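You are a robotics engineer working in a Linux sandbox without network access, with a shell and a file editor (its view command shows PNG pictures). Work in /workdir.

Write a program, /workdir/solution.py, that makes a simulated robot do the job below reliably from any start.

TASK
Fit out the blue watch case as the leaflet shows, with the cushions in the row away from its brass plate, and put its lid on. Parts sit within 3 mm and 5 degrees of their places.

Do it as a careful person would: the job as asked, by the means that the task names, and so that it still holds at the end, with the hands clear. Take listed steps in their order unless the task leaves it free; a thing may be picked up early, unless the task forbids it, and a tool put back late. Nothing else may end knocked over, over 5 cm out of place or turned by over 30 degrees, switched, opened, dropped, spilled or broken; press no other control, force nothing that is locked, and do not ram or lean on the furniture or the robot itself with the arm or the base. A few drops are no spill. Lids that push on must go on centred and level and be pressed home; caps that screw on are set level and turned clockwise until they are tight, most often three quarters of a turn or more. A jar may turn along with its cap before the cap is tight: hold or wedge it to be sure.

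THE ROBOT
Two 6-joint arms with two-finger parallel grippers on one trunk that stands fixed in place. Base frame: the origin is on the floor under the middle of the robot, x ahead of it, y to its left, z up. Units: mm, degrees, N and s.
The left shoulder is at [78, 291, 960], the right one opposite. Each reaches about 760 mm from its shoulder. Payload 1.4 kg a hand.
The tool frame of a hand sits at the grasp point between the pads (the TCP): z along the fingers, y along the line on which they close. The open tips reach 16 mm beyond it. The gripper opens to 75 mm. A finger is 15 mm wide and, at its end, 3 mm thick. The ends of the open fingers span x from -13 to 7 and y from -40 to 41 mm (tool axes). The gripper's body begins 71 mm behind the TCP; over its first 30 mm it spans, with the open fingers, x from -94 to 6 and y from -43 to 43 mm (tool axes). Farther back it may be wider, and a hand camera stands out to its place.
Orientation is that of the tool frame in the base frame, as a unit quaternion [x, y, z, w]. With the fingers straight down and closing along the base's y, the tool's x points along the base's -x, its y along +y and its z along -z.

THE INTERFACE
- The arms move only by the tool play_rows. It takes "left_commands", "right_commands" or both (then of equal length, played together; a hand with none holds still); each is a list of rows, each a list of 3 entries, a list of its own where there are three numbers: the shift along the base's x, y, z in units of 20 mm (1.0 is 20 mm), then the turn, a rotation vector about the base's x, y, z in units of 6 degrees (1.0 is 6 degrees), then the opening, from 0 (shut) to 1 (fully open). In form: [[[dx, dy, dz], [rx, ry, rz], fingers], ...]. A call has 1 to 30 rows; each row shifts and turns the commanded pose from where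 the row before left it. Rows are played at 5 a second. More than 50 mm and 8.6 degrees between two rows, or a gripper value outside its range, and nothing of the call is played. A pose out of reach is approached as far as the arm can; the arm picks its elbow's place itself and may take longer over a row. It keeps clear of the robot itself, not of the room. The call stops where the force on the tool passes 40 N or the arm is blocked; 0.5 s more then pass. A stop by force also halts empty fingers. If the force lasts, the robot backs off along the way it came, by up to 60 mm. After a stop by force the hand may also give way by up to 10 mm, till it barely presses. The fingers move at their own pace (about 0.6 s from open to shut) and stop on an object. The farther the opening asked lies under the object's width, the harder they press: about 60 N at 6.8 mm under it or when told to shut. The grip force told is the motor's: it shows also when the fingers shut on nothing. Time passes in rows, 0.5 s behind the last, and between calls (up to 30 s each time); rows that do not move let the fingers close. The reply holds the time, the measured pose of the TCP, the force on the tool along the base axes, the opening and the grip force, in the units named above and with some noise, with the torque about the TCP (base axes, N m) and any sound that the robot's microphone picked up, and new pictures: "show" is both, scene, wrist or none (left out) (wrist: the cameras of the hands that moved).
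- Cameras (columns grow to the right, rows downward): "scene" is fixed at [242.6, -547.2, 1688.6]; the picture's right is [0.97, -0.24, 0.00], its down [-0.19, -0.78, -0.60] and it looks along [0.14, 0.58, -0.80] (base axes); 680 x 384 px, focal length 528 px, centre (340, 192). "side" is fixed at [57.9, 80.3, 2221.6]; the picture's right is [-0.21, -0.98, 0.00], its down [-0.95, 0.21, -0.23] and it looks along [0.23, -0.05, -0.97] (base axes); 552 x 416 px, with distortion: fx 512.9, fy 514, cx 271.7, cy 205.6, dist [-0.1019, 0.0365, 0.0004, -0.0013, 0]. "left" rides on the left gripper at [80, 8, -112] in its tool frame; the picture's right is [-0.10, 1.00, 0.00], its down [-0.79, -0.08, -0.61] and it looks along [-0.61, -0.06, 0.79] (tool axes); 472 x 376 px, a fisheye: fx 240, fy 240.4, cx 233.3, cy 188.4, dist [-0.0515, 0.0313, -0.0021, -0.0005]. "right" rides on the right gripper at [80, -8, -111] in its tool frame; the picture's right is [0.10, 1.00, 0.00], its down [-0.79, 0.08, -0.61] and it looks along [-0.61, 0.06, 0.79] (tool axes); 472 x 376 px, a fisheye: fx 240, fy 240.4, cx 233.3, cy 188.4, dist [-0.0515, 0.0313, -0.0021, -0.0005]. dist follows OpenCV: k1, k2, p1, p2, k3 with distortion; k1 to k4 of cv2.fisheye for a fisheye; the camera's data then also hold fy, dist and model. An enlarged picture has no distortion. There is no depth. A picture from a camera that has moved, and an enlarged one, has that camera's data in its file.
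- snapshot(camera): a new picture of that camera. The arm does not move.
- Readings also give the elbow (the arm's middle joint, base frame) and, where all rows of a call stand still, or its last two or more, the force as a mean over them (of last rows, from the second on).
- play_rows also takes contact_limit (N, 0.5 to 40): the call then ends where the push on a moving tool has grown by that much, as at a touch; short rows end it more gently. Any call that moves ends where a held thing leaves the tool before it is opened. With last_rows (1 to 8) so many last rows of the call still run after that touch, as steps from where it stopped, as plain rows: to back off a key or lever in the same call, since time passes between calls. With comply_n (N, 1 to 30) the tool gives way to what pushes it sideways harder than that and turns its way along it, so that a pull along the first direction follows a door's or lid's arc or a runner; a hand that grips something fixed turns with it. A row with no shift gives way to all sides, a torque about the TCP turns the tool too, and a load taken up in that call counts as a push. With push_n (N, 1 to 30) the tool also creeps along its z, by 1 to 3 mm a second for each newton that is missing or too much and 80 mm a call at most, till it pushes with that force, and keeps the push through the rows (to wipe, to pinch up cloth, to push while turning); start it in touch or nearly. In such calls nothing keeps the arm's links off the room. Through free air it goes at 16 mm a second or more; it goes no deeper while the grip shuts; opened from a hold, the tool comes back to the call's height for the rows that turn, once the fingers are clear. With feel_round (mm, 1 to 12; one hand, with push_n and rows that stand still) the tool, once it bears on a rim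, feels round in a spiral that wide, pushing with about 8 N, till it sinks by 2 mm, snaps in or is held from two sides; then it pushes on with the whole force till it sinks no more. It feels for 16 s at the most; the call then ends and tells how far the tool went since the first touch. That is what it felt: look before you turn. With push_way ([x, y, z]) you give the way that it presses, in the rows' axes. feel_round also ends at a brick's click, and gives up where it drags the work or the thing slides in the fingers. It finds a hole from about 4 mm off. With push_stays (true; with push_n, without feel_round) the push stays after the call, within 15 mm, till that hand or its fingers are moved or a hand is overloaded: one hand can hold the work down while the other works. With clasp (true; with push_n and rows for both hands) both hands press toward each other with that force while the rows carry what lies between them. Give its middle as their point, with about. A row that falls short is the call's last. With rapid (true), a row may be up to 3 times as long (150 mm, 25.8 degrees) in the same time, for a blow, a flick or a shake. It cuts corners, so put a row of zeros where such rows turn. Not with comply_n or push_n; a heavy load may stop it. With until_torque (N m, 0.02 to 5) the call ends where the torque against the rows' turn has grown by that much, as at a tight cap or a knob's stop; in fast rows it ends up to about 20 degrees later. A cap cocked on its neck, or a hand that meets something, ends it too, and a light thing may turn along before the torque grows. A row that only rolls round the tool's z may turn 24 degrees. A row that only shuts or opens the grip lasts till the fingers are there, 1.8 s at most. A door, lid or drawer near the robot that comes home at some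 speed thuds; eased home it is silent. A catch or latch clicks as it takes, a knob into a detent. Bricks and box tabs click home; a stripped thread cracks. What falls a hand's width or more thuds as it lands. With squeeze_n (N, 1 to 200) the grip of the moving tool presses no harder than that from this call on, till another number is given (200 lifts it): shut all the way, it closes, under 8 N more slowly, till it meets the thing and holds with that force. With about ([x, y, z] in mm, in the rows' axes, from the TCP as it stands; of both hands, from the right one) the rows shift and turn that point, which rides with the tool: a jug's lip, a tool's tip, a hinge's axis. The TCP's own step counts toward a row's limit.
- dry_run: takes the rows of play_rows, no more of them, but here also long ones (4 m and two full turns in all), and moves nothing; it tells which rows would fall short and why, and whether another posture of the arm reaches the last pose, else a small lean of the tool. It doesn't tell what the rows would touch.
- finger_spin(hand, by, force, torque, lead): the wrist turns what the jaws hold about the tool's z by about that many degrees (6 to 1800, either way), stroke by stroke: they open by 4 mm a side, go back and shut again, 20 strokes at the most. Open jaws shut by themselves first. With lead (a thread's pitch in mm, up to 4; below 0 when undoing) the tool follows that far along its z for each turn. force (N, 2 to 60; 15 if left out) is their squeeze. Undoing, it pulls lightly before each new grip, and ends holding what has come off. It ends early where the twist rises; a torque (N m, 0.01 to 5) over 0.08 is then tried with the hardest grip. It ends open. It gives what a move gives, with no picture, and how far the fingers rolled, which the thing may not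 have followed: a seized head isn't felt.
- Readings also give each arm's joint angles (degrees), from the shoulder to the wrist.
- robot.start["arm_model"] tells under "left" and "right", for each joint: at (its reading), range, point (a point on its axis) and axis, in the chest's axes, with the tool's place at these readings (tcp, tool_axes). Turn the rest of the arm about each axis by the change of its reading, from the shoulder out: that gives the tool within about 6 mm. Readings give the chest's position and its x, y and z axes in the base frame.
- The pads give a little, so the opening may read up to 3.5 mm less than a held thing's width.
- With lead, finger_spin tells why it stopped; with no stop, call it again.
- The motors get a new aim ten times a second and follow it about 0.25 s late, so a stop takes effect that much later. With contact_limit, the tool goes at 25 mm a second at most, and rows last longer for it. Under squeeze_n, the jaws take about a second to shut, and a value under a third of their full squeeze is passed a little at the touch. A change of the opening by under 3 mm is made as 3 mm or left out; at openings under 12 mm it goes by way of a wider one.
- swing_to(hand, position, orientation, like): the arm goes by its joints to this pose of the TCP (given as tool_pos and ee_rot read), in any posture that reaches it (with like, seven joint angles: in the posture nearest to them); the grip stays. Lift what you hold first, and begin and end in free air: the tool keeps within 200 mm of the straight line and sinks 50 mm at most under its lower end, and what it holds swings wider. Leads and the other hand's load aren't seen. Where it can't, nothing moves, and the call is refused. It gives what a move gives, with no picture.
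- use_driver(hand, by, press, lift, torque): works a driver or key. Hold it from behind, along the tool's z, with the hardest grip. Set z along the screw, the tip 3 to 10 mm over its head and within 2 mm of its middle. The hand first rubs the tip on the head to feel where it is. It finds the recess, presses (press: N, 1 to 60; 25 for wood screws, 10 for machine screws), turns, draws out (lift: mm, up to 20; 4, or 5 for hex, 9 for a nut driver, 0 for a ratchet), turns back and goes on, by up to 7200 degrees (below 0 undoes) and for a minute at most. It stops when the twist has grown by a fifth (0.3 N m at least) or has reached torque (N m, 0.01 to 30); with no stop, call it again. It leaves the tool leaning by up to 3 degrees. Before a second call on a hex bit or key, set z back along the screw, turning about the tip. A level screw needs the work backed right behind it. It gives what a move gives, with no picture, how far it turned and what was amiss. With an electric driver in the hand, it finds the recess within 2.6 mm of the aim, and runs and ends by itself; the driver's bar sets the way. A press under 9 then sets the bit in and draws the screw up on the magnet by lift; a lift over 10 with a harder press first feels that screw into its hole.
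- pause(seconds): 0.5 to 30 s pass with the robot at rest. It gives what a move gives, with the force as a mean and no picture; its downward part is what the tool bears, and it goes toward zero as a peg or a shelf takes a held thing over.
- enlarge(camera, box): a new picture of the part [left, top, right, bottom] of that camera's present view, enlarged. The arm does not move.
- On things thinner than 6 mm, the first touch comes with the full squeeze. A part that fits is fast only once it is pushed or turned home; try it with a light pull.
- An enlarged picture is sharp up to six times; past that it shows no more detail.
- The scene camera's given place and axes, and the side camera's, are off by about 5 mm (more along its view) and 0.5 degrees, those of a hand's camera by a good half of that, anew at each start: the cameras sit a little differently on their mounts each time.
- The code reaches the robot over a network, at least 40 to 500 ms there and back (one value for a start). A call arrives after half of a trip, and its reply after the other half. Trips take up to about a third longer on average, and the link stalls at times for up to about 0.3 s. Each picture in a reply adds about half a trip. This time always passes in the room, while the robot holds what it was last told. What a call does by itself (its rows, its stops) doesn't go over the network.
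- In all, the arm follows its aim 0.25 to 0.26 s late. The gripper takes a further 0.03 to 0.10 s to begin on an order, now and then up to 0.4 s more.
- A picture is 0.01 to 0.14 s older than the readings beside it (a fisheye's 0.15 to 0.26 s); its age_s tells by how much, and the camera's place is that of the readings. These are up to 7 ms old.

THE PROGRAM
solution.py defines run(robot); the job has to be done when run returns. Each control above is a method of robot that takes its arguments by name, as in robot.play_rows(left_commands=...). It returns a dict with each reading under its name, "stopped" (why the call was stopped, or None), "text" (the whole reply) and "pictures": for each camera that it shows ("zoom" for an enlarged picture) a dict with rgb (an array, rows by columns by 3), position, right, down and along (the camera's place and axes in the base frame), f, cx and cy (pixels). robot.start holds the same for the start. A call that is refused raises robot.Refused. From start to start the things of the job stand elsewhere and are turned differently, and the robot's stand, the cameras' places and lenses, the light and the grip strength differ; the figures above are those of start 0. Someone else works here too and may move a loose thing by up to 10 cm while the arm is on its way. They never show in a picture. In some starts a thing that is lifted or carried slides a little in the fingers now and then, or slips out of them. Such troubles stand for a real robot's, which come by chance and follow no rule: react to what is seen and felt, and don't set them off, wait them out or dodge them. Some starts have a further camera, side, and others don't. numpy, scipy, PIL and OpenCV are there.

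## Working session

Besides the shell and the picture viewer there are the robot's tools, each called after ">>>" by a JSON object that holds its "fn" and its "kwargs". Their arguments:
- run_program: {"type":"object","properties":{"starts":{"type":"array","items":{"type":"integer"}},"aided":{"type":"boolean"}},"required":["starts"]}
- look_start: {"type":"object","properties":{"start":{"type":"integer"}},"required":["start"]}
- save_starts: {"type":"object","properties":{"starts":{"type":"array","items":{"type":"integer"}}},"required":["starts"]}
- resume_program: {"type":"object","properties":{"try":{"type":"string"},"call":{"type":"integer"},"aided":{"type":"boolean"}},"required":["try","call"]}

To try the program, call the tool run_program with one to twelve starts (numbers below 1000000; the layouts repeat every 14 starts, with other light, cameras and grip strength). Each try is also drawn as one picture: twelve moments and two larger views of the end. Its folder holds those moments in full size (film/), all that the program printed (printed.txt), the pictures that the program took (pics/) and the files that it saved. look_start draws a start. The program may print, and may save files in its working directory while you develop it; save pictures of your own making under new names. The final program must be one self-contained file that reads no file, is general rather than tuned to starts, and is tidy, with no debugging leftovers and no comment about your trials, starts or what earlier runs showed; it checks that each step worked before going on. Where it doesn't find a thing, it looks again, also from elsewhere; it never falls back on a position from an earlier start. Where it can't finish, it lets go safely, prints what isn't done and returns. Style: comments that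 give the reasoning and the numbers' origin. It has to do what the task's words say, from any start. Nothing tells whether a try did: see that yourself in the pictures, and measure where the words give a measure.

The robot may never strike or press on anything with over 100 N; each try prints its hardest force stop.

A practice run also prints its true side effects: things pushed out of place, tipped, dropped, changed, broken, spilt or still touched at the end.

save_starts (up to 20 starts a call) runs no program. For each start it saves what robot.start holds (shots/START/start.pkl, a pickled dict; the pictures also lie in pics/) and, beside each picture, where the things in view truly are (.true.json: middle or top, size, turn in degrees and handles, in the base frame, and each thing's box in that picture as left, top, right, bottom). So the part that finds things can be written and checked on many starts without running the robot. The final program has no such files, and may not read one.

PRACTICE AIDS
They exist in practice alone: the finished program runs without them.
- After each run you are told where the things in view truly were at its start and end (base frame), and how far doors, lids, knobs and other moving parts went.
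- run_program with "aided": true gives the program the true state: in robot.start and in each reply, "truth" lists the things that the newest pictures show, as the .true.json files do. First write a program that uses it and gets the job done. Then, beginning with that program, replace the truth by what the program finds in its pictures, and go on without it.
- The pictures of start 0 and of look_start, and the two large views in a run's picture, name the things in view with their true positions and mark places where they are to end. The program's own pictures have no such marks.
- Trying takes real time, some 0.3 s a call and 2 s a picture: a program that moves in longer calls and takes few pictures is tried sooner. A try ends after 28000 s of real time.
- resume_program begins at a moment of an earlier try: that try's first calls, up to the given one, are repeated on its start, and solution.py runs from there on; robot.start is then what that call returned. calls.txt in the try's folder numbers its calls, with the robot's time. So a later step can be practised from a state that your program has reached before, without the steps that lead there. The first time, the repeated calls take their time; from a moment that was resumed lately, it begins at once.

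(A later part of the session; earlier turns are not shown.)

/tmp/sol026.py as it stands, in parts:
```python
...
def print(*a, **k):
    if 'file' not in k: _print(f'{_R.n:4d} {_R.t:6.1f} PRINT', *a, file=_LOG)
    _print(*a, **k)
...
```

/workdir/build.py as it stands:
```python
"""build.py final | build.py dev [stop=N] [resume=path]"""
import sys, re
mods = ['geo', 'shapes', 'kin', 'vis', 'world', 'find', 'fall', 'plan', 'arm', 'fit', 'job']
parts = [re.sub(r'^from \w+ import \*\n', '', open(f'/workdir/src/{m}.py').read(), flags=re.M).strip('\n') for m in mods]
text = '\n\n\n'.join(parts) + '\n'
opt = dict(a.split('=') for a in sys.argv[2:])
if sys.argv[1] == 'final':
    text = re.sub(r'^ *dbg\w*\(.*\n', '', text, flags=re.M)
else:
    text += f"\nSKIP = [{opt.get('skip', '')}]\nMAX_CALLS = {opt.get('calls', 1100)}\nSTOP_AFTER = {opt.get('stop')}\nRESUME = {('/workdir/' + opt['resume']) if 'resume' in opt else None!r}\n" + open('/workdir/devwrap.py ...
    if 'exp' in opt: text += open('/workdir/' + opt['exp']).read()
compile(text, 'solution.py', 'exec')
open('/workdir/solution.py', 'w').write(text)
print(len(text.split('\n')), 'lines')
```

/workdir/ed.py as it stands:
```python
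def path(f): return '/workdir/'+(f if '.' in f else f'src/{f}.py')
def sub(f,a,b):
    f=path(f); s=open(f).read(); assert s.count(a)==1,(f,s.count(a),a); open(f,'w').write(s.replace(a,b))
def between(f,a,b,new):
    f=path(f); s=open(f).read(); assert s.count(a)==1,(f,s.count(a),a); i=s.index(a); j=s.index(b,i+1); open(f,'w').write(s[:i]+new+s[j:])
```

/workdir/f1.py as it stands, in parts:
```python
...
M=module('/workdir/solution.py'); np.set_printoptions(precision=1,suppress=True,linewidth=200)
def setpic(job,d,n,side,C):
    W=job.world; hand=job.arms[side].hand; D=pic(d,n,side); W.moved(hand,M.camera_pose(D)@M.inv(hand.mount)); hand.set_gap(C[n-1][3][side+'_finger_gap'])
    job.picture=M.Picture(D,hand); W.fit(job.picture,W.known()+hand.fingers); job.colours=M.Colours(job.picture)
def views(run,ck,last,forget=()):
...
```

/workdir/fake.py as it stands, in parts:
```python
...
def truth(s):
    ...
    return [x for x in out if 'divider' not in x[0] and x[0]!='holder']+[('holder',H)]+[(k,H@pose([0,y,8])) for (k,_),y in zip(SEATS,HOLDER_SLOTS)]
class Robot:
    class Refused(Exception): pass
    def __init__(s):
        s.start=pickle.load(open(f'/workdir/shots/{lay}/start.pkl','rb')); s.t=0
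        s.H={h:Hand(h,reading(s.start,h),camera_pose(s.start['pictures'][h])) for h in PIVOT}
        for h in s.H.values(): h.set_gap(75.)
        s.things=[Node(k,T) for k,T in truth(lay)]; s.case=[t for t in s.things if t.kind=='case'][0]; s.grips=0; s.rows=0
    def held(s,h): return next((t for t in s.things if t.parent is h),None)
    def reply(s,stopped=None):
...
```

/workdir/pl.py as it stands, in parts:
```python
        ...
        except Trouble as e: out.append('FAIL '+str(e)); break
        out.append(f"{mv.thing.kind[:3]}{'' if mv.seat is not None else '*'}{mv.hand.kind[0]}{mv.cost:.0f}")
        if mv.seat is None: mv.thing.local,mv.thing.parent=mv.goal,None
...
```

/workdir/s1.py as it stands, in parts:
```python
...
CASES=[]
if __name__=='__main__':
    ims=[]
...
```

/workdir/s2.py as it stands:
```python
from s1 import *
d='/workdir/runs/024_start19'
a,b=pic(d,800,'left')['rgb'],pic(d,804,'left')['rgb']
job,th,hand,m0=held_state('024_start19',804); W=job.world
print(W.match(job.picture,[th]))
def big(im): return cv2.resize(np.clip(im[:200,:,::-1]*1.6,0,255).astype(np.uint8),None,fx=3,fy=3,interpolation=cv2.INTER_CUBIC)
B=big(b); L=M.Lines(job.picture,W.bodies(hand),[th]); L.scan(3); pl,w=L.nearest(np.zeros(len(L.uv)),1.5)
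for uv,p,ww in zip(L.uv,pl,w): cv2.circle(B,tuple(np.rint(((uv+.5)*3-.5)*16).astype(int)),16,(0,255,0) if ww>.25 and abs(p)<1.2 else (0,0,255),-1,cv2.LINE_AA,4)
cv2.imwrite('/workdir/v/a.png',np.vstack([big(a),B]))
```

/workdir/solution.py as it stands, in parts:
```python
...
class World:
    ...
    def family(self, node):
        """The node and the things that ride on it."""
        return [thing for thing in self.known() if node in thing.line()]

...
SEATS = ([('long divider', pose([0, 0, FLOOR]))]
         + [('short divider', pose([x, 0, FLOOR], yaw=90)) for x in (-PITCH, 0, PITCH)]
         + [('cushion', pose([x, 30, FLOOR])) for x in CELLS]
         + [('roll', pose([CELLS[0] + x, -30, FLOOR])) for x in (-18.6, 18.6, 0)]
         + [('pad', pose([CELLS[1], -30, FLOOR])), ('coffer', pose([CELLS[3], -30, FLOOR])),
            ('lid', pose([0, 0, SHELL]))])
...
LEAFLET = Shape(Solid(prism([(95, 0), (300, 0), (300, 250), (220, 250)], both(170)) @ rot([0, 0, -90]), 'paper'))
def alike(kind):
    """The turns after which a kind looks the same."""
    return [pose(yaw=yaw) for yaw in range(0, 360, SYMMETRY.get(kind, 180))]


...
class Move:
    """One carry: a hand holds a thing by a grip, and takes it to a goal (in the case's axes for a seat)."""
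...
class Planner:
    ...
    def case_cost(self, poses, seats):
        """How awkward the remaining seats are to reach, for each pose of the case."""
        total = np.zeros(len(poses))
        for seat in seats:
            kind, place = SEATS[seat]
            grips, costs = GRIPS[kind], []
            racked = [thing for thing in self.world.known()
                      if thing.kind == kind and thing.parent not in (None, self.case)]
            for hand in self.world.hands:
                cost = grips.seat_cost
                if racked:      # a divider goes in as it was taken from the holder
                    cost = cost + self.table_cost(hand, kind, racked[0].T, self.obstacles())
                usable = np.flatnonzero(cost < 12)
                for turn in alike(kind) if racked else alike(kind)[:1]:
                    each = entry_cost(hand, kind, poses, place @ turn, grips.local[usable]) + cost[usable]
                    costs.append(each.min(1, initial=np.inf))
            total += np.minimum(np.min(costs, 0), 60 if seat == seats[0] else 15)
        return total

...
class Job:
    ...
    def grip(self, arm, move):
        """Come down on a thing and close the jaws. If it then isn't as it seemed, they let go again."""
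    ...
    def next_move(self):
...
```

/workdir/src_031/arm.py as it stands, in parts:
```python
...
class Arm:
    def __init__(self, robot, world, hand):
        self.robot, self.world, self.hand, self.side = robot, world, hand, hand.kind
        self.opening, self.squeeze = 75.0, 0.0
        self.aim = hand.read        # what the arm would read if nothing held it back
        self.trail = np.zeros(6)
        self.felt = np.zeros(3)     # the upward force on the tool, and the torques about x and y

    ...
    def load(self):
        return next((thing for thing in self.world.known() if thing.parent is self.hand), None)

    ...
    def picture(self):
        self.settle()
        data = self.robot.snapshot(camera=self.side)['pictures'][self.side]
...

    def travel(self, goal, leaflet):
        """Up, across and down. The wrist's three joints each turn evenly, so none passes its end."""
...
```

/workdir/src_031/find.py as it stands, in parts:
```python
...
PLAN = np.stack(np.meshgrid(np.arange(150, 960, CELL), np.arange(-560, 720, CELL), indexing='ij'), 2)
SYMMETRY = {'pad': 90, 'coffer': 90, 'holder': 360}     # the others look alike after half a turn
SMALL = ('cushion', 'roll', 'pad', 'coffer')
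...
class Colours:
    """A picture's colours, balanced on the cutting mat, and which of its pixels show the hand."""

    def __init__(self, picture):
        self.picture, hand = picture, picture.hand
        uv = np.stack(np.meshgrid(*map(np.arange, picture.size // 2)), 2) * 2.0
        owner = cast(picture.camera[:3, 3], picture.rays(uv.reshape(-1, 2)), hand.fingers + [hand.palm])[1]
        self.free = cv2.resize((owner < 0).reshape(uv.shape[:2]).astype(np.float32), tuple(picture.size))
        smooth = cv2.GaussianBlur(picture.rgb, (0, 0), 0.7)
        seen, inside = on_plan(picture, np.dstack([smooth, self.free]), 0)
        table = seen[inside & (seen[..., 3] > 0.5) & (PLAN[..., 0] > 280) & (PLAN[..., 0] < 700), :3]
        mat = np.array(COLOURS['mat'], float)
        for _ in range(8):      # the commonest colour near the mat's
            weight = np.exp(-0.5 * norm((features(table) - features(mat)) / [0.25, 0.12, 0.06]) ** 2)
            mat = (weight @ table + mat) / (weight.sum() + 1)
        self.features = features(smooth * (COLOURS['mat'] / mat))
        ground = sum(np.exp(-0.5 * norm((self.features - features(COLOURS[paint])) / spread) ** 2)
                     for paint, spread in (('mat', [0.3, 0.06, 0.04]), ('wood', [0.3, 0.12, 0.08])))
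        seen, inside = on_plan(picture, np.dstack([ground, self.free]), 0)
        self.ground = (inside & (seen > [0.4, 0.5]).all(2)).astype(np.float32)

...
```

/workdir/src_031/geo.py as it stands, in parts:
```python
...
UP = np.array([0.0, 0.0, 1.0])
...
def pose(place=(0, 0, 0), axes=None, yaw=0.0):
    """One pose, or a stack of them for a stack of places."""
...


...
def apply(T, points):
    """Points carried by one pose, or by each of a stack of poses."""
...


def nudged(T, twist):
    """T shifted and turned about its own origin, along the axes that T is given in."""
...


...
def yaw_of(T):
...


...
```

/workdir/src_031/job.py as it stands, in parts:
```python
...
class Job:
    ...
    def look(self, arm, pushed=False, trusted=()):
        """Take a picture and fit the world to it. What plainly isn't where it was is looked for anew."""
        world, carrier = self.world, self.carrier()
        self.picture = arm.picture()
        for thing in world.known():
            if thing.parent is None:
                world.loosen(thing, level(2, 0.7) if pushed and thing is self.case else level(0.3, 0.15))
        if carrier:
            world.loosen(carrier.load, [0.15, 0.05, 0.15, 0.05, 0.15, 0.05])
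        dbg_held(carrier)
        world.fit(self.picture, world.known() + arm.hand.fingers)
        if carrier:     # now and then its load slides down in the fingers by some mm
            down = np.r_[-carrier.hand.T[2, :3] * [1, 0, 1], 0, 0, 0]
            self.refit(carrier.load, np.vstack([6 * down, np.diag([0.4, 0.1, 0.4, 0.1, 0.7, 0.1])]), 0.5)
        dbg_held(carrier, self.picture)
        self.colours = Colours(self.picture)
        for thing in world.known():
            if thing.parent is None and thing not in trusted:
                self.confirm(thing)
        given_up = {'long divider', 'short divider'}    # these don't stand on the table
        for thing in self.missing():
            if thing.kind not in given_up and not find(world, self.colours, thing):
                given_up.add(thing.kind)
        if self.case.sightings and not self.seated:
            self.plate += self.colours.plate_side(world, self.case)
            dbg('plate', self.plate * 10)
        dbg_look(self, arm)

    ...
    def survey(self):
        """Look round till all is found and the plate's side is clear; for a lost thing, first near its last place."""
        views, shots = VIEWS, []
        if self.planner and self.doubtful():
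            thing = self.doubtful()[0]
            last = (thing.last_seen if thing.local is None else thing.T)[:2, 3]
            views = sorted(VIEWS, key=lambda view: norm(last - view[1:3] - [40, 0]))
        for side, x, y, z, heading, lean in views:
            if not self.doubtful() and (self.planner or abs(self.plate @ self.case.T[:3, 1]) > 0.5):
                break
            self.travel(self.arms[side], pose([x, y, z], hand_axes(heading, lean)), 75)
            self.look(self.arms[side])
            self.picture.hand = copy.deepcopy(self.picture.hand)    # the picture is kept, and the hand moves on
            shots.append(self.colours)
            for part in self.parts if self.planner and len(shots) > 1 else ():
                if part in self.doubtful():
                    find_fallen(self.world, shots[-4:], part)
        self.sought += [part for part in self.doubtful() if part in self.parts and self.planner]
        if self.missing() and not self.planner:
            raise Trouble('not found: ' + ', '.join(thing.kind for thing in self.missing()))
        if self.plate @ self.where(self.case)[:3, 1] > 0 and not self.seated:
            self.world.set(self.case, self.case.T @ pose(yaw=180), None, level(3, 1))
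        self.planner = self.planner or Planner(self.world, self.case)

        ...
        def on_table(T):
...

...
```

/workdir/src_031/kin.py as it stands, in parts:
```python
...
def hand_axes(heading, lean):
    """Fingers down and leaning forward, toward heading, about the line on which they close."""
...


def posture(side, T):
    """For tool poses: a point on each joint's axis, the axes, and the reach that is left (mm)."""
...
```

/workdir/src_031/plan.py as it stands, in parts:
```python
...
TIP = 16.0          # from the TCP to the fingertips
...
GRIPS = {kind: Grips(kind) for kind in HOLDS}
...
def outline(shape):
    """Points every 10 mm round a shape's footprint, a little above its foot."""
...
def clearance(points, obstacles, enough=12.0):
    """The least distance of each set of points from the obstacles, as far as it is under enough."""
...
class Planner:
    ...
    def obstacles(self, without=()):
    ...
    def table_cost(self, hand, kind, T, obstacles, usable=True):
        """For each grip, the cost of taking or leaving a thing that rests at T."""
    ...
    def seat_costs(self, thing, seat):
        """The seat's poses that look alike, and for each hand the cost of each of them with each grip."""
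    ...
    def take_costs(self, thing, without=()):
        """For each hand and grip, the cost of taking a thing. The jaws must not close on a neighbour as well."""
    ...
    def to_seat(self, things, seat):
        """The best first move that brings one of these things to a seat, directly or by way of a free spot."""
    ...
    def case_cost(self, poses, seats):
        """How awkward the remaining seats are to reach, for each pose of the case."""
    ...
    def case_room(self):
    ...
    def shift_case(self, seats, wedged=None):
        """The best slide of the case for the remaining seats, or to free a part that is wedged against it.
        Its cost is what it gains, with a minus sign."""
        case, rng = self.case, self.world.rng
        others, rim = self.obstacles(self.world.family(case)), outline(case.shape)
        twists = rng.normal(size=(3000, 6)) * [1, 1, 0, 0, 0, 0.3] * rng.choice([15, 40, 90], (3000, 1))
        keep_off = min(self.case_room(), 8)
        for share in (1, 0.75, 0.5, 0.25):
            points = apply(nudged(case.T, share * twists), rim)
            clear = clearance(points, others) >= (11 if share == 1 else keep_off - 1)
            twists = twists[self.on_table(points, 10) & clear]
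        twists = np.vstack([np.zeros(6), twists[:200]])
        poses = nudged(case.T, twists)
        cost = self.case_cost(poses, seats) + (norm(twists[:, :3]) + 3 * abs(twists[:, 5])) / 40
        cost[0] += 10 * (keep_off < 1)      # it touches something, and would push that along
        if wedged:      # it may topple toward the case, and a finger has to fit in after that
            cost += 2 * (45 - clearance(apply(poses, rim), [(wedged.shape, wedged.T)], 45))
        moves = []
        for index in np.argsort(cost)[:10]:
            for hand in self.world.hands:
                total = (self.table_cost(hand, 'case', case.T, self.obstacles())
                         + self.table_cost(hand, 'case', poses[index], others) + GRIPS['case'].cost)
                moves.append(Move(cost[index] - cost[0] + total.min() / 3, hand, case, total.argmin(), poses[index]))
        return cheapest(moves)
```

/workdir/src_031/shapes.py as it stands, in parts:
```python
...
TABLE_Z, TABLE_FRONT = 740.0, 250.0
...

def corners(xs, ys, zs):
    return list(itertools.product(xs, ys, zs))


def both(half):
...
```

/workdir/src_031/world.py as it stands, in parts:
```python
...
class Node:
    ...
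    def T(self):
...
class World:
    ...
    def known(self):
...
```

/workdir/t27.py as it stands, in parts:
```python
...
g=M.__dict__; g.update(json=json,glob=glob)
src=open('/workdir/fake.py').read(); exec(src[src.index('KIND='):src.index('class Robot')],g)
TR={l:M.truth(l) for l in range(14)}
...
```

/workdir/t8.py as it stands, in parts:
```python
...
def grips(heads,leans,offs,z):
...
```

```bash
cd /workdir; cat > t28.py <<'E'
from f1 import *
d='/workdir/runs/032_start401'
job=load(M,d,35); W=job.world; PL=job.planner; case=job.case
case.local=M.pose([610,96,740],yaw=M.yaw_of(case.T)+6)
print(M.yaw_of(case.T), PL.leaflet[1][:3,3], M.yaw_of(PL.leaflet[1]), 'room',PL.case_room())
print('leaflet clearance',M.clearance(M.apply(case.T,M.outline(case.shape)),[PL.leaflet],50))
seats=list(range(14))
print('case cost',PL.case_cost(case.T[None],seats),PL.case_cost(case.T[None],seats[:1]))
mv=PL.shift_case(seats); print(mv.cost,mv.goal[:3,3])
for h in W.hands: print(h.kind,'take case',np.sort(PL.table_cost(h,'case',case.T,PL.obstacles()))[:5])
mv=PL.to_seat([job.parts[0]],0); print(mv.cost)
g,c=PL.seat_costs(job.parts[0],0); print({h.kind:np.sort(v.ravel())[:4] for h,v in c.items()})
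print('on table',PL.on_table(M.apply(case.T,M.outline(case.shape)),10), (M.apply(case.T,M.outline(case.shape))[:,:2]@PL.table[:,:2].T+PL.table[:,2]).max())
E
python3 t28.py; python3 ut.py v/a401.png 2 1.4 runs/031_start401/pics/031_right.png runs/031_start401/pics/042_left.png
```

```text
-95.98923853495188 [568.3  13.5 740.1] -94.3960032745169 room -4.403678534834356
leaflet clearance -4
case cost [114.3] [60.]
0.509641873278237 [610.  96. 740.]
left take case [0.  0.  0.  0.  0.2]
right take case [0.  0.  0.1 0.6 0.6]
inf
{'left': array([inf, inf, inf, inf]), 'right': array([inf, inf, inf, inf])}
on table False 52.56323859875886
```

View /workdir/v/a401.png

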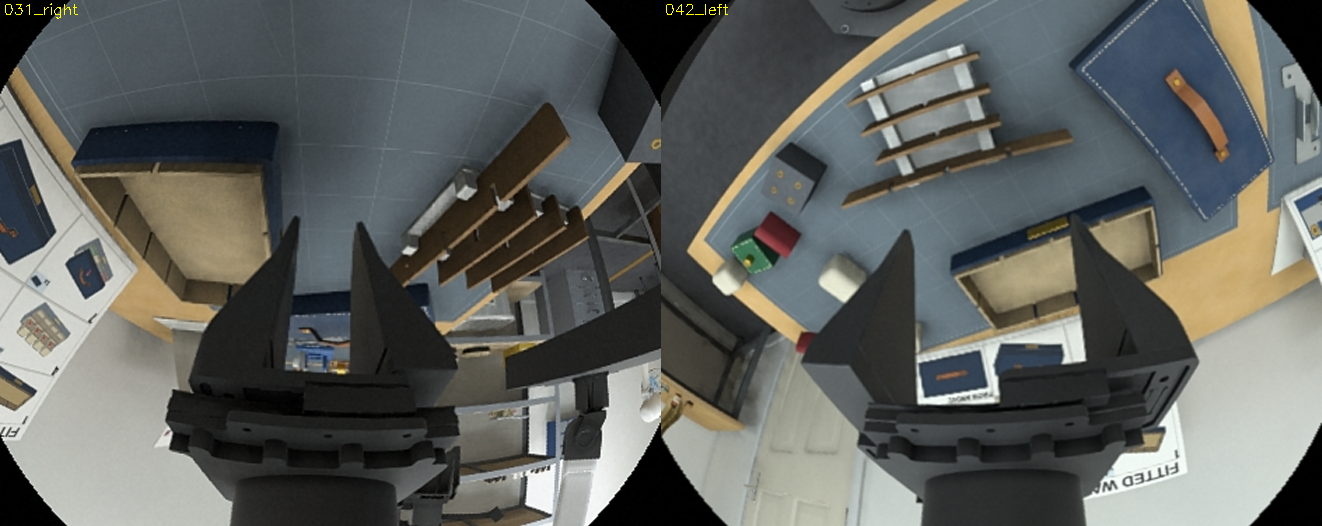

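```bash
cd /workdir; cat > /tmp/e1.py <<'E'
from ed import *
sub('plan', """        keep_off = min(self.case_room(), 8)
        for share in (1, 0.75, 0.5, 0.25):
            points = apply(nudged(case.T, share * twists), rim)
            clear = clearance(points, others) >= (11 if share == 1 else keep_off - 1)
            twists = twists[self.on_table(points, 10) & clear]
""", """        twists = twists[self.on_table(apply(nudged(case.T, twists), rim), 10)]
        keep_off = min(self.case_room(), 8)
        for share in (1, 0.75, 0.5, 0.25):
            room = clearance(apply(nudged(case.T, share * twists), rim), others)
            twists = twists[room >= (11 if share == 1 else keep_off - 1)]
""")
sub('find', """    def __init__(self, picture):
        self.picture, hand = picture, picture.hand
""", """    def __init__(self, picture, things):
        self.picture, hand = picture, picture.hand
""")
sub('find', """        table = seen[inside & (seen[..., 3] > 0.5) & (PLAN[..., 0] > 280) & (PLAN[..., 0] < 700), :3]
""", """        # The floor is much like the mat, so only what lies between the things counts.
        sides = ConvexHull(WORKPLACE + [thing.T[:2, 3] for thing in things]).equations
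        table = seen[inside & (seen[..., 3] > 0.5) & (PLAN @ sides[:, :2].T + sides[:, 2] < 20).all(2), :3]
""")
sub('find', """SYMMETRY = {""", """WORKPLACE = corners((400, 640), both(200))      # in easy reach of both arms: the mat is there however it lies
SYMMETRY = {""")
sub('job', "Colours(self.picture)", "Colours(self.picture, world.known())")
sub('job', """                break
            self.travel(self.arms[side], pose([x, y, z], hand_axes(heading, lean)), 75)
""", """                break
            if self.planner or self.idle:       # no search repeats the last one's pictures
                y, heading = self.world.rng.uniform([y - 30, heading - 12], [y + 30, heading + 12])
            self.travel(self.arms[side], pose([x, y, z], hand_axes(heading, lean)), 75)
""")
E
python3 /tmp/e1.py; grep -n "def corners" -A4 src/geo.py; sed -i 's/M.Colours(job.picture)/M.Colours(job.picture,W.known())/' f1.py; python3 build.py dev; python3 t25.py; python3 t28.py; cat src/kin.py
```

```text
2332 lines
from geo import *
# ------------------------------------------------------------------------------------------------
# The arm's geometry, as robot.start["arm_model"] gives it for both arms
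# ------------------------------------------------------------------------------------------------

PIVOT = {'left': np.array([60.0, 300.0, 960.0]), 'right': np.array([60.0, -300.0, 960.0])}
SHOULDER, UPPER_ARM, FOREARM, KNUCKLE = 20.0, 264.0, 252.25, 74.0
WRIST = np.array([-44.0, 0.0, -166.3])      # where the last two axes cross, in the tool's axes
# The hand's camera and the far end of its body. As dry_run tells, neither may go both behind this x and
# below this z, where the robot's stand is, nor come within 105 of the axis of the arm's foot.
HAND_ENDS, STAND = np.array([[80.0, 0.0, -112.0], [-100.0, 0.0, -60.0]]), np.array([190.0, 870.0])


def hand_axes(heading, lean):
    """Fingers down and leaning forward, toward heading, about the line on which they close."""
    return rot([0, 0, heading]) @ rot([0, -lean, 0]) @ np.diag([-1.0, 1.0, -1.0])


def posture(side, T):
    """For tool poses: a point on each joint's axis, the axes, and the reach that is left (mm)."""
    wrist, z = apply(T, WRIST), T[..., :3, 2]
    out = unit((wrist - PIVOT[side]) * [1, 1, 0])
    across = np.cross(UP, out)
    link = unit(z - across * dot(z, across)[..., None])
    knuckle, shoulder = wrist - KNUCKLE * link, PIVOT[side] + SHOULDER * out
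    span = knuckle - shoulder
    bend = np.arccos(np.clip((dot(span, span) - UPPER_ARM ** 2 - FOREARM ** 2) / (2 * UPPER_ARM * FOREARM), -1, 1))
    lift = (np.arctan2(dot(span, out), span[..., 2])
            - np.arctan2(FOREARM * np.sin(bend), UPPER_ARM + FOREARM * np.cos(bend)))
    elbow = shoulder + UPPER_ARM * (np.sin(lift)[..., None] * out + np.cos(lift)[..., None] * UP)
    swivel = np.cross(across, link)
    elbow_angle = np.degrees(bend) + 13.8       # the forearm is cranked by this much
    pitch = wrap(np.degrees(np.arctan2(dot(link, out), link[..., 2]) - lift) - elbow_angle)
    roll = np.degrees(np.arctan2(dot(np.cross(swivel, T[..., :3, 0]), z), dot(swivel, T[..., :3, 0])))
    ends = apply(T, HAND_ENDS)
    room = np.minimum((ends[..., ::2] - STAND).max(-1), norm(ends[..., :2] - PIVOT[side][:2]) - 105).min(-1)
    # A degree to a joint's end counts like 3 mm to the stretched arm. The wrist also keeps off the other arm's foot.
    spare = np.min([UPPER_ARM + FOREARM - norm(span), 3 * (88 - abs(pitch)), 3 * (118 - abs(roll)),
                    3 * (165 - elbow_angle), 3 * (80 - np.degrees(np.arcsin(0.9999 * abs(dot(z, across))))),
                    norm(wrist[..., :2] - PIVOT[side][:2] * [1, -1]) - 200, 2 * room], 0)
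    return (PIVOT[side], shoulder, elbow, knuckle, wrist, wrist), (UP, across, across, across, swivel, z), spareTraceback (most recent call last):
  File "/workdir/t25.py", line 1, in <module>
    from f1 import *
  File "/workdir/f1.py", line 6, in <module>
    M=module('/workdir/solution.py'); np.set_printoptions(precision=1,suppress=True,linewidth=200)
  File "/workdir/replay.py", line 23, in module
    m=types.ModuleType('sol'); sys.modules['sol']=m; exec(compile(open(path).read(),path,'exec'),m.__dict__); m.dbg_look=lambda *a:None
                                                     ~~~~^^^^^^^^^^^^^^^^^^^^^^^^^^^^^^^^^^^^^^^^^^^^^^^^^^^
  File "/workdir/solution.py", line 712, in <module>
    WORKPLACE = corners((400, 640), both(200))      # in easy reach of both arms: the mat is there however it lies
TypeError: corners() missing 1 required positional argument: 'zs'
Traceback (most recent call last):
  File "/workdir/t28.py", line 1, in <module>
    from f1 import *
  File "/workdir/f1.py", line 6, in <module>
    M=module('/workdir/solution.py'); np.set_printoptions(precision=1,suppress=True,linewidth=200)
  File "/workdir/replay.py", line 23, in module
    m=types.ModuleType('sol'); sys.modules['sol']=m; exec(compile(open(path).read(),path,'exec'),m.__dict__); m.dbg_look=lambda *a:None
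                                                     ~~~~^^^^^^^^^^^^^^^^^^^^^^^^^^^^^^^^^^^^^^^^^^^^^^^^^^^
  File "/workdir/solution.py", line 712, in <module>
    WORKPLACE = corners((400, 640), both(200))      # in easy reach of both arms: the mat is there however it lies
TypeError: corners() missing 1 required positional argument: 'zs'
```

```bash
cd /workdir; grep -n "def corners" -A4 src/*.py; cat > /tmp/e2.py <<'E'
from ed import *
sub('shapes', "def corners(xs, ys, zs):", "def corners(xs, ys, zs):") if False else None
sub('find', "WORKPLACE = corners((400, 640), both(200))      # in easy reach of both arms: the mat is there however it lies",
 "WORKPLACE = corners((400, 640), both(200), [TABLE_Z])       # in reach of both arms: the mat is there however it lies")
sub('find', "ConvexHull(WORKPLACE + [thing.T[:2, 3] for thing in things]).equations", "ConvexHull(np.array(WORKPLACE + [thing.T[:3, 3] for thing in things])[:, :2]).equations")
E
python3 /tmp/e2.py;  python3 build.py dev; python3 t25.py; python3 t28.py
```

```text
src/shapes.py:59:def corners(xs, ys, zs):
src/shapes.py-60-    return list(itertools.product(xs, ys, zs))
src/shapes.py-61-
src/shapes.py-62-
src/shapes.py-63-def both(half):
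2332 lines
7 camera [ 368.1  272.9 1087.2] proposals [[795. 220. 140.]
 [777. 232. 140.]
 [774. 295.  70.]]
   795.0 220.0 140 shown 1.0 match (np.float64(0.898782636745461), np.float64(105.41743629510079)) agree 0.80537087 [788.5 226.4 740. ] 138.66080455204653
   777.0 232.0 140 shown 1.0 match (np.float64(0.8987826367454609), np.float64(105.4174362951008)) agree 0.79519355 [788.5 226.4 740. ] 138.67289691217636
   774.0 295.0 70 shown 0.76 match (np.float64(0.11110560409970846), np.float64(80.60545093553723)) agree 0.6287877 [774.5 294.3 740. ] 70.12090727320077
   792 222 139 shown 1.0 match (np.float64(0.9095254865591947), np.float64(106.88175680734957)) agree 0.81072456 [788.5 226.4 740. ] 138.67687102837263
31 camera [ 436.1  334.8 1026.9] proposals [[777. 235. 140.]
 [786. 286.  40.]]
   777.0 235.0 140 shown 0.93 match (np.float64(0.9087272410621796), np.float64(115.44203587294365)) agree 0.77400136 [788.7 226.2 740. ] 138.69521777140537
   786.0 286.0 40 shown 1.0 match (np.float64(0.41007510891992144), np.float64(131.9672963682946)) agree 0.49640116 [783.1 310.4 740. ] 48.35334930945183
   792 222 139 shown 0.87 match (np.float64(0.9018397920115085), np.float64(116.32367931718245)) agree 0.76223767 [788.7 226.2 740. ] 138.6984846494056
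51 camera [ 369.5  263.8 1084.6] proposals [[777. 232. 140.]
 [780. 289.  60.]]
   777.0 232.0 140 shown 1.0 match (np.float64(0.9136015674756566), np.float64(107.97035947153346)) agree 0.8076327 [787.8 226.1 740. ] 138.82231515875296
   780.0 289.0 60 shown 0.89 match (np.float64(0.5088013895359819), np.float64(86.0233360781275)) agree 0.5462309 [782.1 310.5 740. ] 48.857799981219124
   792 222 139 shown 1.0 match (np.float64(0.9076598720751169), np.float64(106.00409289629042)) agree 0.8025145 [787.8 226.  740. ] 138.74902344646657
-95.98923853495188 [568.3  13.5 740.1] -94.3960032745169 room -4.403678534834356
leaflet clearance -4
case cost [114.3] [60.]
-110.84839594381876 [532.2  74.4 740. ]
left take case [0.  0.  0.  0.  0.2]
right take case [0.  0.  0.1 0.6 0.6]
inf
{'left': array([inf, inf, inf, inf]), 'right': array([inf, inf, inf, inf])}
on table False 52.56323859875886
```

```bash
cd /workdir; python3 build.py final; cp solution.py /tmp/s1.py; cat > pm.py <<'E'
"""Planning with displaced things: pm.py solution_file seed layouts..."""
import sys,types,os,pickle,json,glob,time
import numpy as np
os.makedirs('/tmp/pl',exist_ok=True); os.chdir('/tmp/pl')
m=types.ModuleType('sol'); sys.modules['sol']=m; exec(compile(open(sys.argv[1]).read(),'solution.py','exec'),m.__dict__)
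globals().update({k:v for k,v in m.__dict__.items() if not k.startswith('_') and k not in('run','print','m')})
src=open('/workdir/fake.py').read(); exec(src[src.index('KIND='):src.index('class Robot')])
np.set_printoptions(precision=0,suppress=True)
def fresh(lay):
    R=types.SimpleNamespace(start=pickle.load(open(f'/workdir/shots/{lay}/start.pkl','rb'))); job=Job(R); W=job.world
    for k,T in truth(lay):
        if 'divider' in k: continue
        t=next(t for t in W.things if t.kind==k and t.local is None); t.local=T; t.sightings=2
    job.planner=Planner(W,job.case); return job
def step(job):
    mv=job.next_move()
    if mv.seat is None: mv.thing.local,mv.thing.parent=mv.goal,None
    else: mv.thing.local,mv.thing.parent=mv.goal,job.case; job.seated[mv.seat]=mv
    return mv
def state(lay,k,C):
    job=fresh(lay)
    if k: job.case.local=C
    for s in range(k):
        t=next(t for t in job.parts if t.kind==SEATS[s][0] and t.parent is not job.case); t.local,t.parent=SEATS[s][1],job.case; job.seated[s]=Move(0,None,t,0,t.local,s)
    return job
def displace(job,t,rng):
    W=job.world; T=t.T; fam=W.family(t); leaf=(LEAFLET,job.planner.leaflet[1]@pose([0,15,0]))
    for _ in range(200):
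        a=rng.uniform(0,6.283); t.local=nudged(T,np.r_[rng.uniform(70,100)*np.r_[np.cos(a),np.sin(a)],0,0,0,rng.uniform(-15,15)])
        p=np.vstack([apply(x.T,outline(x.shape)) for x in fam])
        if clearance(p,[(x.shape,x.T) for x in W.known() if x not in fam]+[leaf])>3 and job.planner.on_table(p,60): return True
    t.local=T
if __name__=='__main__':
  seed=int(sys.argv[2])
  for lay in map(int,sys.argv[3:]):
    rng=np.random.default_rng(seed*100+lay); job=fresh(lay); mv=job.next_move(); C=mv.goal if mv.thing is job.case else job.case.T
    for what,k in [('case',0),('case',0),('case',rng.integers(1,4)),('case',rng.integers(4,13)),('case',13),('holder',0),('holder',rng.integers(1,4)),('lid',13),('lid',13),('part',11),('part',12)]:
        job=state(lay,k,C); t={'case':job.case,'holder':job.holder}.get(what) or job.parts[k]
        if not displace(job,t,rng): continue
        T=t.T; out=[]; t0=time.time(); fails=0
        while k not in job.seated and len(out)<8 and fails<2:
            try: mv=step(job); out.append(f"{mv.thing.kind[:3]}{'' if mv.seat is not None else '*'}{mv.hand.kind[0]}{mv.cost:.0f}")
            except Trouble as e: out.append('x'); fails+=1
        print('ok  ' if k in job.seated else 'FAIL',lay,what,k,T[:2,3],round(yaw_of(T)),' '.join(out),round(time.time()-t0),flush=True)
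E
(OMP_NUM_THREADS=1 python3 pm.py /tmp/s1.py 0 0 1 2 3 4 5 6 > /tmp/pm_a.txt 2>&1 & OMP_NUM_THREADS=1 python3 pm.py /tmp/s1.py 0 7 8 9 10 11 12 13 > /tmp/pm_b.txt 2>&1; wait); cat /tmp/pm_a.txt /tmp/pm_b.txt | grep -c ^ok; grep -hv ^ok /tmp/pm_a.txt /tmp/pm_b.txt; cat /tmp/pm_a.txt /tmp/pm_b.txt | grep ^ok | awk 'NF>11 || / x /' 
```

```text
2208 lines
147
FAIL 11 case 13 [688.  -2.] -117 lid*l42 lid*l34 lid*l34 lid*l34 lid*l34 lid*l34 lid*l34 lid*l34 36
FAIL 12 case 13 [605. 110.] -101 lid*l39 lid*r37 lid*r37 lid*r37 lid*r37 lid*r37 lid*r36 lid*r37 29
ok   11 case 1 [671. -40.] -121 cas*r-109 cas*r-23 cas*r-10 shol3 6
ok   11 case 5 [689.  15.] -133 cas*r-84 cas*r-17 cas*r-8 cus*r10 cusl8 11
```

```bash
cd /workdir; cat > t29.py <<'E'
import sys; sys.argv=['',sys.argv[1]]
exec(open('/workdir/pm.py').read().split("if __name__")[0]); np.set_printoptions(precision=1)
for lay,xy,yaw in ((11,(688,-2),-117),(12,(605,110),-101)):
    job=fresh(lay); mv=job.next_move(); C=mv.goal if mv.thing is job.case else job.case.T
    job=state(lay,13,C); job.case.local=pose([*xy,740],yaw=yaw); PL=job.planner; case=job.case; W=job.world
    print(lay,'case cost',PL.case_cost(case.T[None],[13]),'room',PL.case_room(), 'lid',job.parts[13].T[:3,3])
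    mv=PL.shift_case([13]); print(mv.cost,mv.goal[:3,3])
    for h in W.hands:
        c=PL.table_cost(h,'case',case.T,PL.obstacles()); print(h.kind,'take case',np.sort(c)[:5],apply(GRIPS['case'].local[c.argmin()],TIP*UP))
    G=GRIPS['case']; r=PL.room(case.T@G.local,G.opening,PL.obstacles()); print('room',r.max(),[tuple(apply(G.local[i],TIP*UP).round()) for i in np.flatnonzero(r>1.5)][::6], len(r))
    g,c=PL.seat_costs(job.parts[13],13); print({h.kind:np.sort(v.ravel())[:4] for h,v in c.items()})
    print({h.kind:np.sort(v)[:3] for h,v in PL.take_costs(job.parts[13]).items()})
E
python3 t29.py /tmp/s1.py
```

```text
11 case cost [9.3] room 3.635190657291602 lid [792. 222. 740.]
-2.3457421661763056 [602.4 -47.5 740. ]
left take case [inf inf inf inf inf] [-90.  -62.2  20. ]
right take case [3.7 6.3 inf inf inf] [ 30.  -62.2  20. ]
room 6.9500000000000455 [(np.float64(30.0), np.float64(-62.0), np.float64(20.0)), (np.float64(30.0), np.float64(-62.0), np.float64(20.0)), (np.float64(30.0), np.float64(-62.0), np.float64(20.0))] 264
{'left': array([inf, inf, inf, inf]), 'right': array([ 9.3,  9.3, 10.3, 10.3])}
{'left': array([4.8, inf, inf]), 'right': array([inf, inf, inf])}
12 case cost [9.1] room 7.956254654737222 lid [465. 338. 740.]
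-2.8251992387099647 [569.   71.3 740. ]
left take case [2.1 2.2 3.5 6.  6.6] [ 30.  -62.2  20. ]
right take case [3.6 4.1 inf inf inf] [ 30.  -62.2  20. ]
room 6.9500000000000455 [(np.float64(30.0), np.float64(-62.0), np.float64(20.0)), (np.float64(30.0), np.float64(-62.0), np.float64(20.0)), (np.float64(30.0), np.float64(-62.0), np.float64(20.0))] 264
{'left': array([inf, inf, inf, inf]), 'right': array([9.1, 9.1, 9.7, 9.7])}
{'left': array([0., 0., 0.]), 'right': array([inf, inf, inf])}
```

```bash
cd /workdir; cat /tmp/pl_new.txt | cut -c1-250; grep -h " lid 13\| case 13" /tmp/pm_a.txt /tmp/pm_b.txt; grep -l "MOVE case" runs/0[23]*/dbg.txt | xargs grep -c "MOVE case" | grep -v ":1$"
```

```text
0 19 17 lonl0 shol1 shol1 shol1 cusl1 cusl3 cus*r3 cusl1 cus*r6 cusl2 rol*r3 roll1 rol*r3 roll1 rol*r5 roll2 padl2 cofl2 lidl1
1 22 15 cas*l-12 lonl0 shol1 shol1 shol1 cus*r3 cusl1 cus*r3 cusl1 cus*r3 cusl1 pad*r3 cus*r7 cusl2 roll3 rol*r3 roll1 rol*r6 roll2 padl2 cofl2 lidl0
2 20 24 lonl1 shol1 shol1 shol1 cusl3 cus*r4 cusl1 cus*r5 cusl1 cus*r9 cusl3 rol*r3 roll1 rol*r3 roll1 rol*r6 roll2 padl2 cofl4 lidl2
3 21 12 cas*l-15 lonl0 shol1 shol1 shol1 cusl2 cus*r3 cusl1 cus*r7 cusl1 rol*r3 rol*r4 cus*r8 cusl1 roll1 roll1 rol*r5 roll2 padl2 cofl2 lidl0
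4 18 15 lonl0 shol1 shol1 shol1 cusl1 cus*r3 cusl1 cus*r4 cusl1 cus*r9 cusl1 roll1 roll3 rol*r6 roll2 padl2 cofl2 lidl0
5 23 31 cas*l-18 cas*l-7 lonl2 shol1 shol1 shol1 cusl3 cus*r4 cusl1 cus*r8 cusl3 cus*r11 cusl6 rol*r4 roll1 rol*r4 roll1 rol*r6 roll2 padl2 cof*r6 cofl4 lidl3
6 20 19 lonl0 shol1 shol1 shol1 cus*r3 cusl1 cus*r4 cusl1 cus*r5 cusl1 cus*r7 cusl3 roll1 roll2 rol*r5 roll2 pad*r4 padl2 cofl3 lidl1
7 22 25 cas*l-29 cas*l-5 lonl0 shol1 shor1 shor1 cus*r4 cusl1 cusr4 cus*r6 cusr3 cus*r7 cusr3 roll2 rol*r3 roll1 rol*r5 roll2 pad*r4 padl2 cofr3 lidl1
8 22 31 cas*l-37 lonl2 shol1 shol1 shol2 cus*r4 cusl2 cus*r5 cusl1 cus*r6 cusl3 cus*r8 cusr4 roll1 rol*r3 roll1 rol*r10 roll2 pad*r4 padl2 cofr7 lidl3
9 20 24 cas*l-20 lonr1 shol1 shol1 shor1 cus*r5 cusl1 cus*r4 cusl1 cusr3 cusr3 rol*r3 roll1 rol*r4 roll1 rol*r7 roll2 padl2 cofr3 lidl4
10 21 16 cas*l-17 lonl0 shol1 shol1 shol1 cus*r3 cusl1 cus*r3 cusl1 cus*r4 cusl1 cus*r6 cusl2 roll1 roll1 rol*r4 roll2 padl2 cof*r4 cofl2 lidl1
11 23 50 cas*r-66 cas*r-10 cas*r-11 lonr3 shol3 shol5 shol4 cus*r14 cusl12 cus*r10 cusl8 cus*r8 cusl6 cus*r5 cusr2 cas*r-26 rolr1 rolr1 rolr2 padr2 cofr2 lid*l10 lidr0
12 21 31 cas*l-99 lonl2 shol1 shol1 shor1 cus*r5 cusl2 cus*r5 cusl2 cus*r8 cusl4 cus*r7 cusr3 roll1 rol*r4 roll2 rol*r5 roll3 padl3 cofr4 lidl3
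13 19 36 cas*l-24 lonl2 shol1 shol1 shol2 cus*r4 cusl2 cus*r4 cusl2 cus*r6 cusl3 cusr6 roll1 roll2 roll5 pad*r5 padl2 cofl5 lidl3
ok   0 case 13 [489. 207.] -88 lidl0 1
ok   0 lid 13 [488. 422.] -144 lidl1 0
ok   0 lid 13 [370. 405.] -144 lidl1 0
ok   1 case 13 [556.  79.] -96 lidl7 1
ok   1 lid 13 [473. 446.] 76 lidl0 0
ok   1 lid 13 [477. 464.] 72 lidl0 0
ok   2 case 13 [549. 188.] -92 lidl3 0
ok   2 lid 13 [517. 332.] -4 lidl2 0
ok   2 lid 13 [603. 358.] 9 lidl2 0
ok   3 case 13 [523.  70.] -94 lidl1 0
ok   3 lid 13 [542. 376.] -5 lidl0 0
ok   3 lid 13 [405. 381.] -7 lidl0 1
ok   4 case 13 [453. 138.] -102 lidl0 1
ok   4 lid 13 [475. 432.] 165 lidl0 0
ok   4 lid 13 [434. 568.] 152 lidl0 0
ok   5 case 13 [586.  75.] -93 lid*l40 lidr12 5
ok   5 lid 13 [478. 371.] 35 lidl6 1
ok   5 lid 13 [479. 361.] 41 lidl6 1
ok   6 case 13 [569.  60.] -93 cas*l-13 lidl1 1
ok   6 lid 13 [406. 330.] -1 lidl1 0
ok   6 lid 13 [417. 444.] -12 lidl1 0
ok   7 case 13 [582. -57.] -74 lidl4 0
ok   7 lid 13 [403. 266.] -68 lidl1 0
ok   7 lid 13 [420. 250.] -66 lidl1 0
ok   8 case 13 [561.  -2.] -102 lid*l7 lidr5 3
ok   8 lid 13 [542. 425.] 130 lidl3 0
ok   8 lid 13 [537. 428.] 128 lidl3 0
ok   9 case 13 [569. -35.] -92 lid*l6 lidr4 5
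ok   9 lid 13 [447. 249.] 20 lidl4 0
ok   9 lid 13 [532. 257.] 11 lidl4 0
ok   10 case 13 [587.  60.] -93 lid*l36 lid*l35 lidr17 10
ok   10 lid 13 [509. 337.] -5 lidl1 0
ok   10 lid 13 [508. 354.] 3 lidl1 0
FAIL 11 case 13 [688.  -2.] -117 lid*l42 lid*l34 lid*l34 lid*l34 lid*l34 lid*l34 lid*l34 lid*l34 36
ok   11 lid 13 [707. 234.] -44 lid*l8 lidr3 1
ok   11 lid 13 [794. 293.] -42 lid*l13 lidr3 1
FAIL 12 case 13 [605. 110.] -101 lid*l39 lid*r37 lid*r37 lid*r37 lid*r37 lid*r37 lid*r36 lid*r37 29
ok   12 lid 13 [541. 335.] -92 lidl3 0
ok   12 lid 13 [435. 274.] -104 lidl3 0
ok   13 case 13 [577.   1.] -81 lidl4 0
ok   13 lid 13 [512. 430.] -48 lidl3 0
runs/020_start11/dbg.txt:7
runs/020_start7/dbg.txt:2
runs/021_start22/dbg.txt:2
runs/023_start5/dbg.txt:2
runs/023_start9/dbg.txt:2
runs/027_start201/dbg.txt:2
runs/027_start203/dbg.txt:2
runs/027_start204/dbg.txt:2
runs/027_start207/dbg.txt:7
runs/027_start208/dbg.txt:2
runs/028_start305/dbg.txt:5
runs/028_start309/dbg.txt:3
runs/028_start310/dbg.txt:14
runs/030_start313/dbg.txt:2
runs/030_start316/dbg.txt:2
runs/030_start319/dbg.txt:10
```

```bash
cd /workdir; cat > /tmp/e3.py <<'E'
from ed import *
sub('plan', """            racked = [thing for thing in self.world.known()
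                      if thing.kind == kind and thing.parent not in (None, self.case)]
            for hand in self.world.hands:
                cost = grips.seat_cost
                if racked:      # a divider goes in as it was taken from the holder
                    cost = cost + self.table_cost(hand, kind, racked[0].T, self.obstacles())
                usable = np.flatnonzero(cost < 12)
                for turn in alike(kind) if racked else alike(kind)[:1]:
""", """            # A divider goes in as it was taken from the holder. For the lid there is little room to change the grip.
            regrip = 8 if kind == 'lid' and seat == seats[0] else np.inf
            direct = [thing for thing in self.world.known()
                      if thing.kind == kind and (thing.parent not in (None, self.case) or regrip < np.inf)]
            for hand in self.world.hands:
                cost = grips.seat_cost
                if direct:
                    cost = cost + np.minimum(self.table_cost(hand, kind, direct[0].T, self.obstacles()), regrip)
                usable = np.flatnonzero(cost < 12)
                for turn in alike(kind) if direct else alike(kind)[:1]:
""")
E
python3 /tmp/e3.py; python3 build.py final; cp solution.py /tmp/s2.py; python3 t29.py /tmp/s2.py | grep -A1 "case cost"
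sed -e "s/for what,k in \[.*\]:/for what,k in [('case',13)]*4+[('lid',13),('case',rng.integers(4,13)),('case',12),('case',11)]:/" pm.py > pm2.py
(OMP_NUM_THREADS=1 python3 pm2.py /tmp/s2.py 1 0 1 2 3 4 5 6 7 > /tmp/pm_a.txt 2>&1 & OMP_NUM_THREADS=1 python3 pm2.py /tmp/s2.py 1 8 9 10 11 12 13 > /tmp/pm_b.txt 2>&1; wait); cat /tmp/pm_a.txt /tmp/pm_b.txt | grep -c ^ok; grep -hv ^ok /tmp/pm_a.txt /tmp/pm_b.txt; cat /tmp/pm_a.txt /tmp/pm_b.txt | grep ^ok | grep "\*" 
```

```text
2210 lines
11 case cost [60.] room 3.635190657291602 lid [792. 222. 740.]
-45.01226691089592 [602.4 -47.5 740. ]
--
12 case cost [60.] room 7.956254654737222 lid [465. 338. 740.]
-53.165083473089595 [592.4  71.9 740. ]
110
FAIL 8 case 13 [648.  48.] -83 x x 1
ok   0 case 13 [565.  66.] -95 cas*l-16 lidl0 1
ok   0 case 10 [521. 239.] -85 rol*r5 roll2 1
ok   1 case 13 [593.  87.] -96 cas*l-67 lidl0 1
ok   1 lid 13 [607. 403.] 91 lid*l5 lidl0 3
ok   1 case 6 [557.  73.] -97 cus*r5 cusl3 3
ok   1 case 11 [532.  66.] -98 pad*r5 padl2 3
ok   2 case 7 [566.  37.] -94 cus*r9 cusr3 2
ok   3 case 13 [558. 103.] -102 cas*l-10 lidl1 1
ok   3 case 13 [589. 140.] -108 cas*l-67 lidl0 1
ok   3 case 13 [559.  93.] -105 cas*l-9 lidl1 1
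ok   3 case 13 [582. 170.] -93 cas*l-68 lidl0 1
ok   4 case 13 [529. 127.] -107 cas*l-14 lidl0 2
ok   4 case 10 [457. 249.] -88 rol*r5 roll2 1
ok   5 case 13 [612.  77.] -81 cas*l-10 lidl4 1
ok   5 case 13 [618.  89.] -88 cas*l-54 lidl4 1
ok   5 case 13 [601.  91.] -98 cas*l-52 lidl6 2
ok   5 case 6 [593.  68.] -96 cas*l-11 cus*r9 cusl4 3
ok   5 case 12 [603.  82.] -88 cas*r-5 cof*r7 cofl5 3
ok   6 case 11 [578.  51.] -72 pad*r5 padl3 5
ok   7 case 13 [623. -43.] -84 cas*r-63 lidl2 1
ok   7 case 13 [619.  74.] -82 cas*l-14 lidl1 1
ok   7 case 4 [599. -42.] -82 cas*r-31 cus*r4 cusl1 6
ok   8 case 13 [623.  18.] -84 cas*r-51 lidl3 1
ok   8 case 4 [616.   8.] -79 cas*l-35 cus*r4 cusl1 5
ok   8 case 11 [635.  68.] -87 pad*r8 padl5 2
ok   9 case 13 [568. -41.] -107 lid*l6 lidr2 4
ok   9 case 13 [603.  28.] -97 cas*r-65 lidl1 1
ok   9 case 13 [589.  18.] -104 cas*r-17 lidl1 1
ok   9 case 13 [588.  70.] -90 cas*l-6 lidl1 1
ok   9 case 8 [569. -24.] -89 rol*r4 roll2 3
ok   9 case 12 [567.  97.] -94 cof*r6 cofl4 3
ok   10 case 13 [577.  60.] -97 cas*l-12 lidl1 1
ok   10 case 13 [569.  64.] -96 cas*l-8 lidl1 1
ok   10 case 13 [573.  45.] -97 cas*l-9 lidl1 1
ok   10 case 12 [590.  57.] -94 cas*r-8 cof*r4 cofl2 4
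ok   11 case 13 [626. -63.] -123 lid*l12 lidr3 1
ok   11 case 13 [674. -52.] -119 cas*r-15 lid*l11 lidr1 2
ok   11 case 13 [657. -51.] -130 lid*l13 lidr4 2
ok   11 case 13 [625. -85.] -135 cas*r-10 lid*l11 lidr1 2
ok   11 lid 13 [743. 162.] -41 lid*l9 lidr3 2
ok   11 case 8 [666. -44.] -123 cas*r-106 rolr2 2
ok   11 case 11 [658. -69.] -123 cas*r-64 padr3 2
ok   12 case 13 [605. -36.] -104 lid*l7 lidr5 5
ok   12 case 13 [628.  82.] -80 cas*l-13 lidl1 1
ok   12 case 13 [580. -53.] -89 lid*l10 lidr7 6
ok   12 case 13 [560. -31.] -95 lid*l7 lidr5 6
ok   12 case 5 [641.  77.] -90 cas*r-60 cus*r5 cusl2 4
ok   12 case 12 [630.  66.] -85 cas*r-18 cofr3 1
ok   13 case 13 [610.  -6.] -94 cas*r-54 lidl3 1
ok   13 case 13 [600.  11.] -83 cas*l-10 lidl2 1
ok   13 case 6 [591.   8.] -89 cas*l-13 cus*r6 cusl3 4
ok   13 case 11 [598.   9.] -95 pad*r7 padl4 3
```

```bash
cd /workdir; python3 build.py dev calls=1600; cat > t30.py <<'E'
from f1 import *
import itertools
for side,x,y,z,h,l in M.VIEWS:
    print(side,x,y,[int(M.posture(side,M.pose([x,y+dy,z],M.hand_axes(h+dh,l)))[2]) for dy,dh in [(0,0)]+list(itertools.product((-30,30),(-12,12)))])
E
python3 t30.py; cp -r src src_033
```

```text
2334 lines
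left 340 260 [40, 39, 40, 41, 41]
left 470 260 [37, 35, 33, 38, 37]
right 340 -160 [36, 38, 37, 34, 32]
right 470 -160 [23, 26, 31, 9, 16]
right 400 -20 [10, 26, 25, -31, -29]
right 400 -300 [46, 45, 46, 45, 46]
left 400 420 [40, 43, 43, 36, 36]
left 400 110 [43, 36, 36, 49, 49]
left 560 330 [34, 34, 34, 29, 32]
left 290 200 [37, 34, 36, 39, 39]
right 560 -230 [30, 31, 33, 22, 27]
right 290 -200 [37, 39, 39, 36, 34]
```

```bash
cd /workdir; cat > /tmp/e4.py <<'E'
from ed import *
sub('job', """                y, heading = self.world.rng.uniform([y - 30, heading - 12], [y + 30, heading + 12])
""", """                y += np.sign(y) * self.world.rng.uniform(0, 50)
                heading += self.world.rng.uniform(-12, 12)
""")
E
python3 /tmp/e4.py; python3 build.py dev calls=1600; sed -i 's/y+dy/y+np.sign(y)*dy/; s/(-30,30)/(0,50)/' t30.py; python3 t30.py; rm -rf src_033; cp -r src src_033
```

```text
2335 lines
left 340 260 [40, 40, 41, 41, 41]
left 470 260 [37, 37, 36, 37, 38]
right 340 -160 [36, 37, 35, 39, 39]
right 470 -160 [23, 19, 25, 30, 33]
right 400 -20 [10, 10, 10, 33, 33]
right 400 -300 [46, 45, 46, 45, 45]
left 400 420 [40, 40, 40, 33, 33]
left 400 110 [43, 43, 43, 52, 52]
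left 560 330 [34, 32, 34, 26, 30]
left 290 200 [37, 37, 38, 40, 39]
right 560 -230 [30, 27, 31, 33, 34]
right 290 -200 [37, 38, 37, 39, 40]
```

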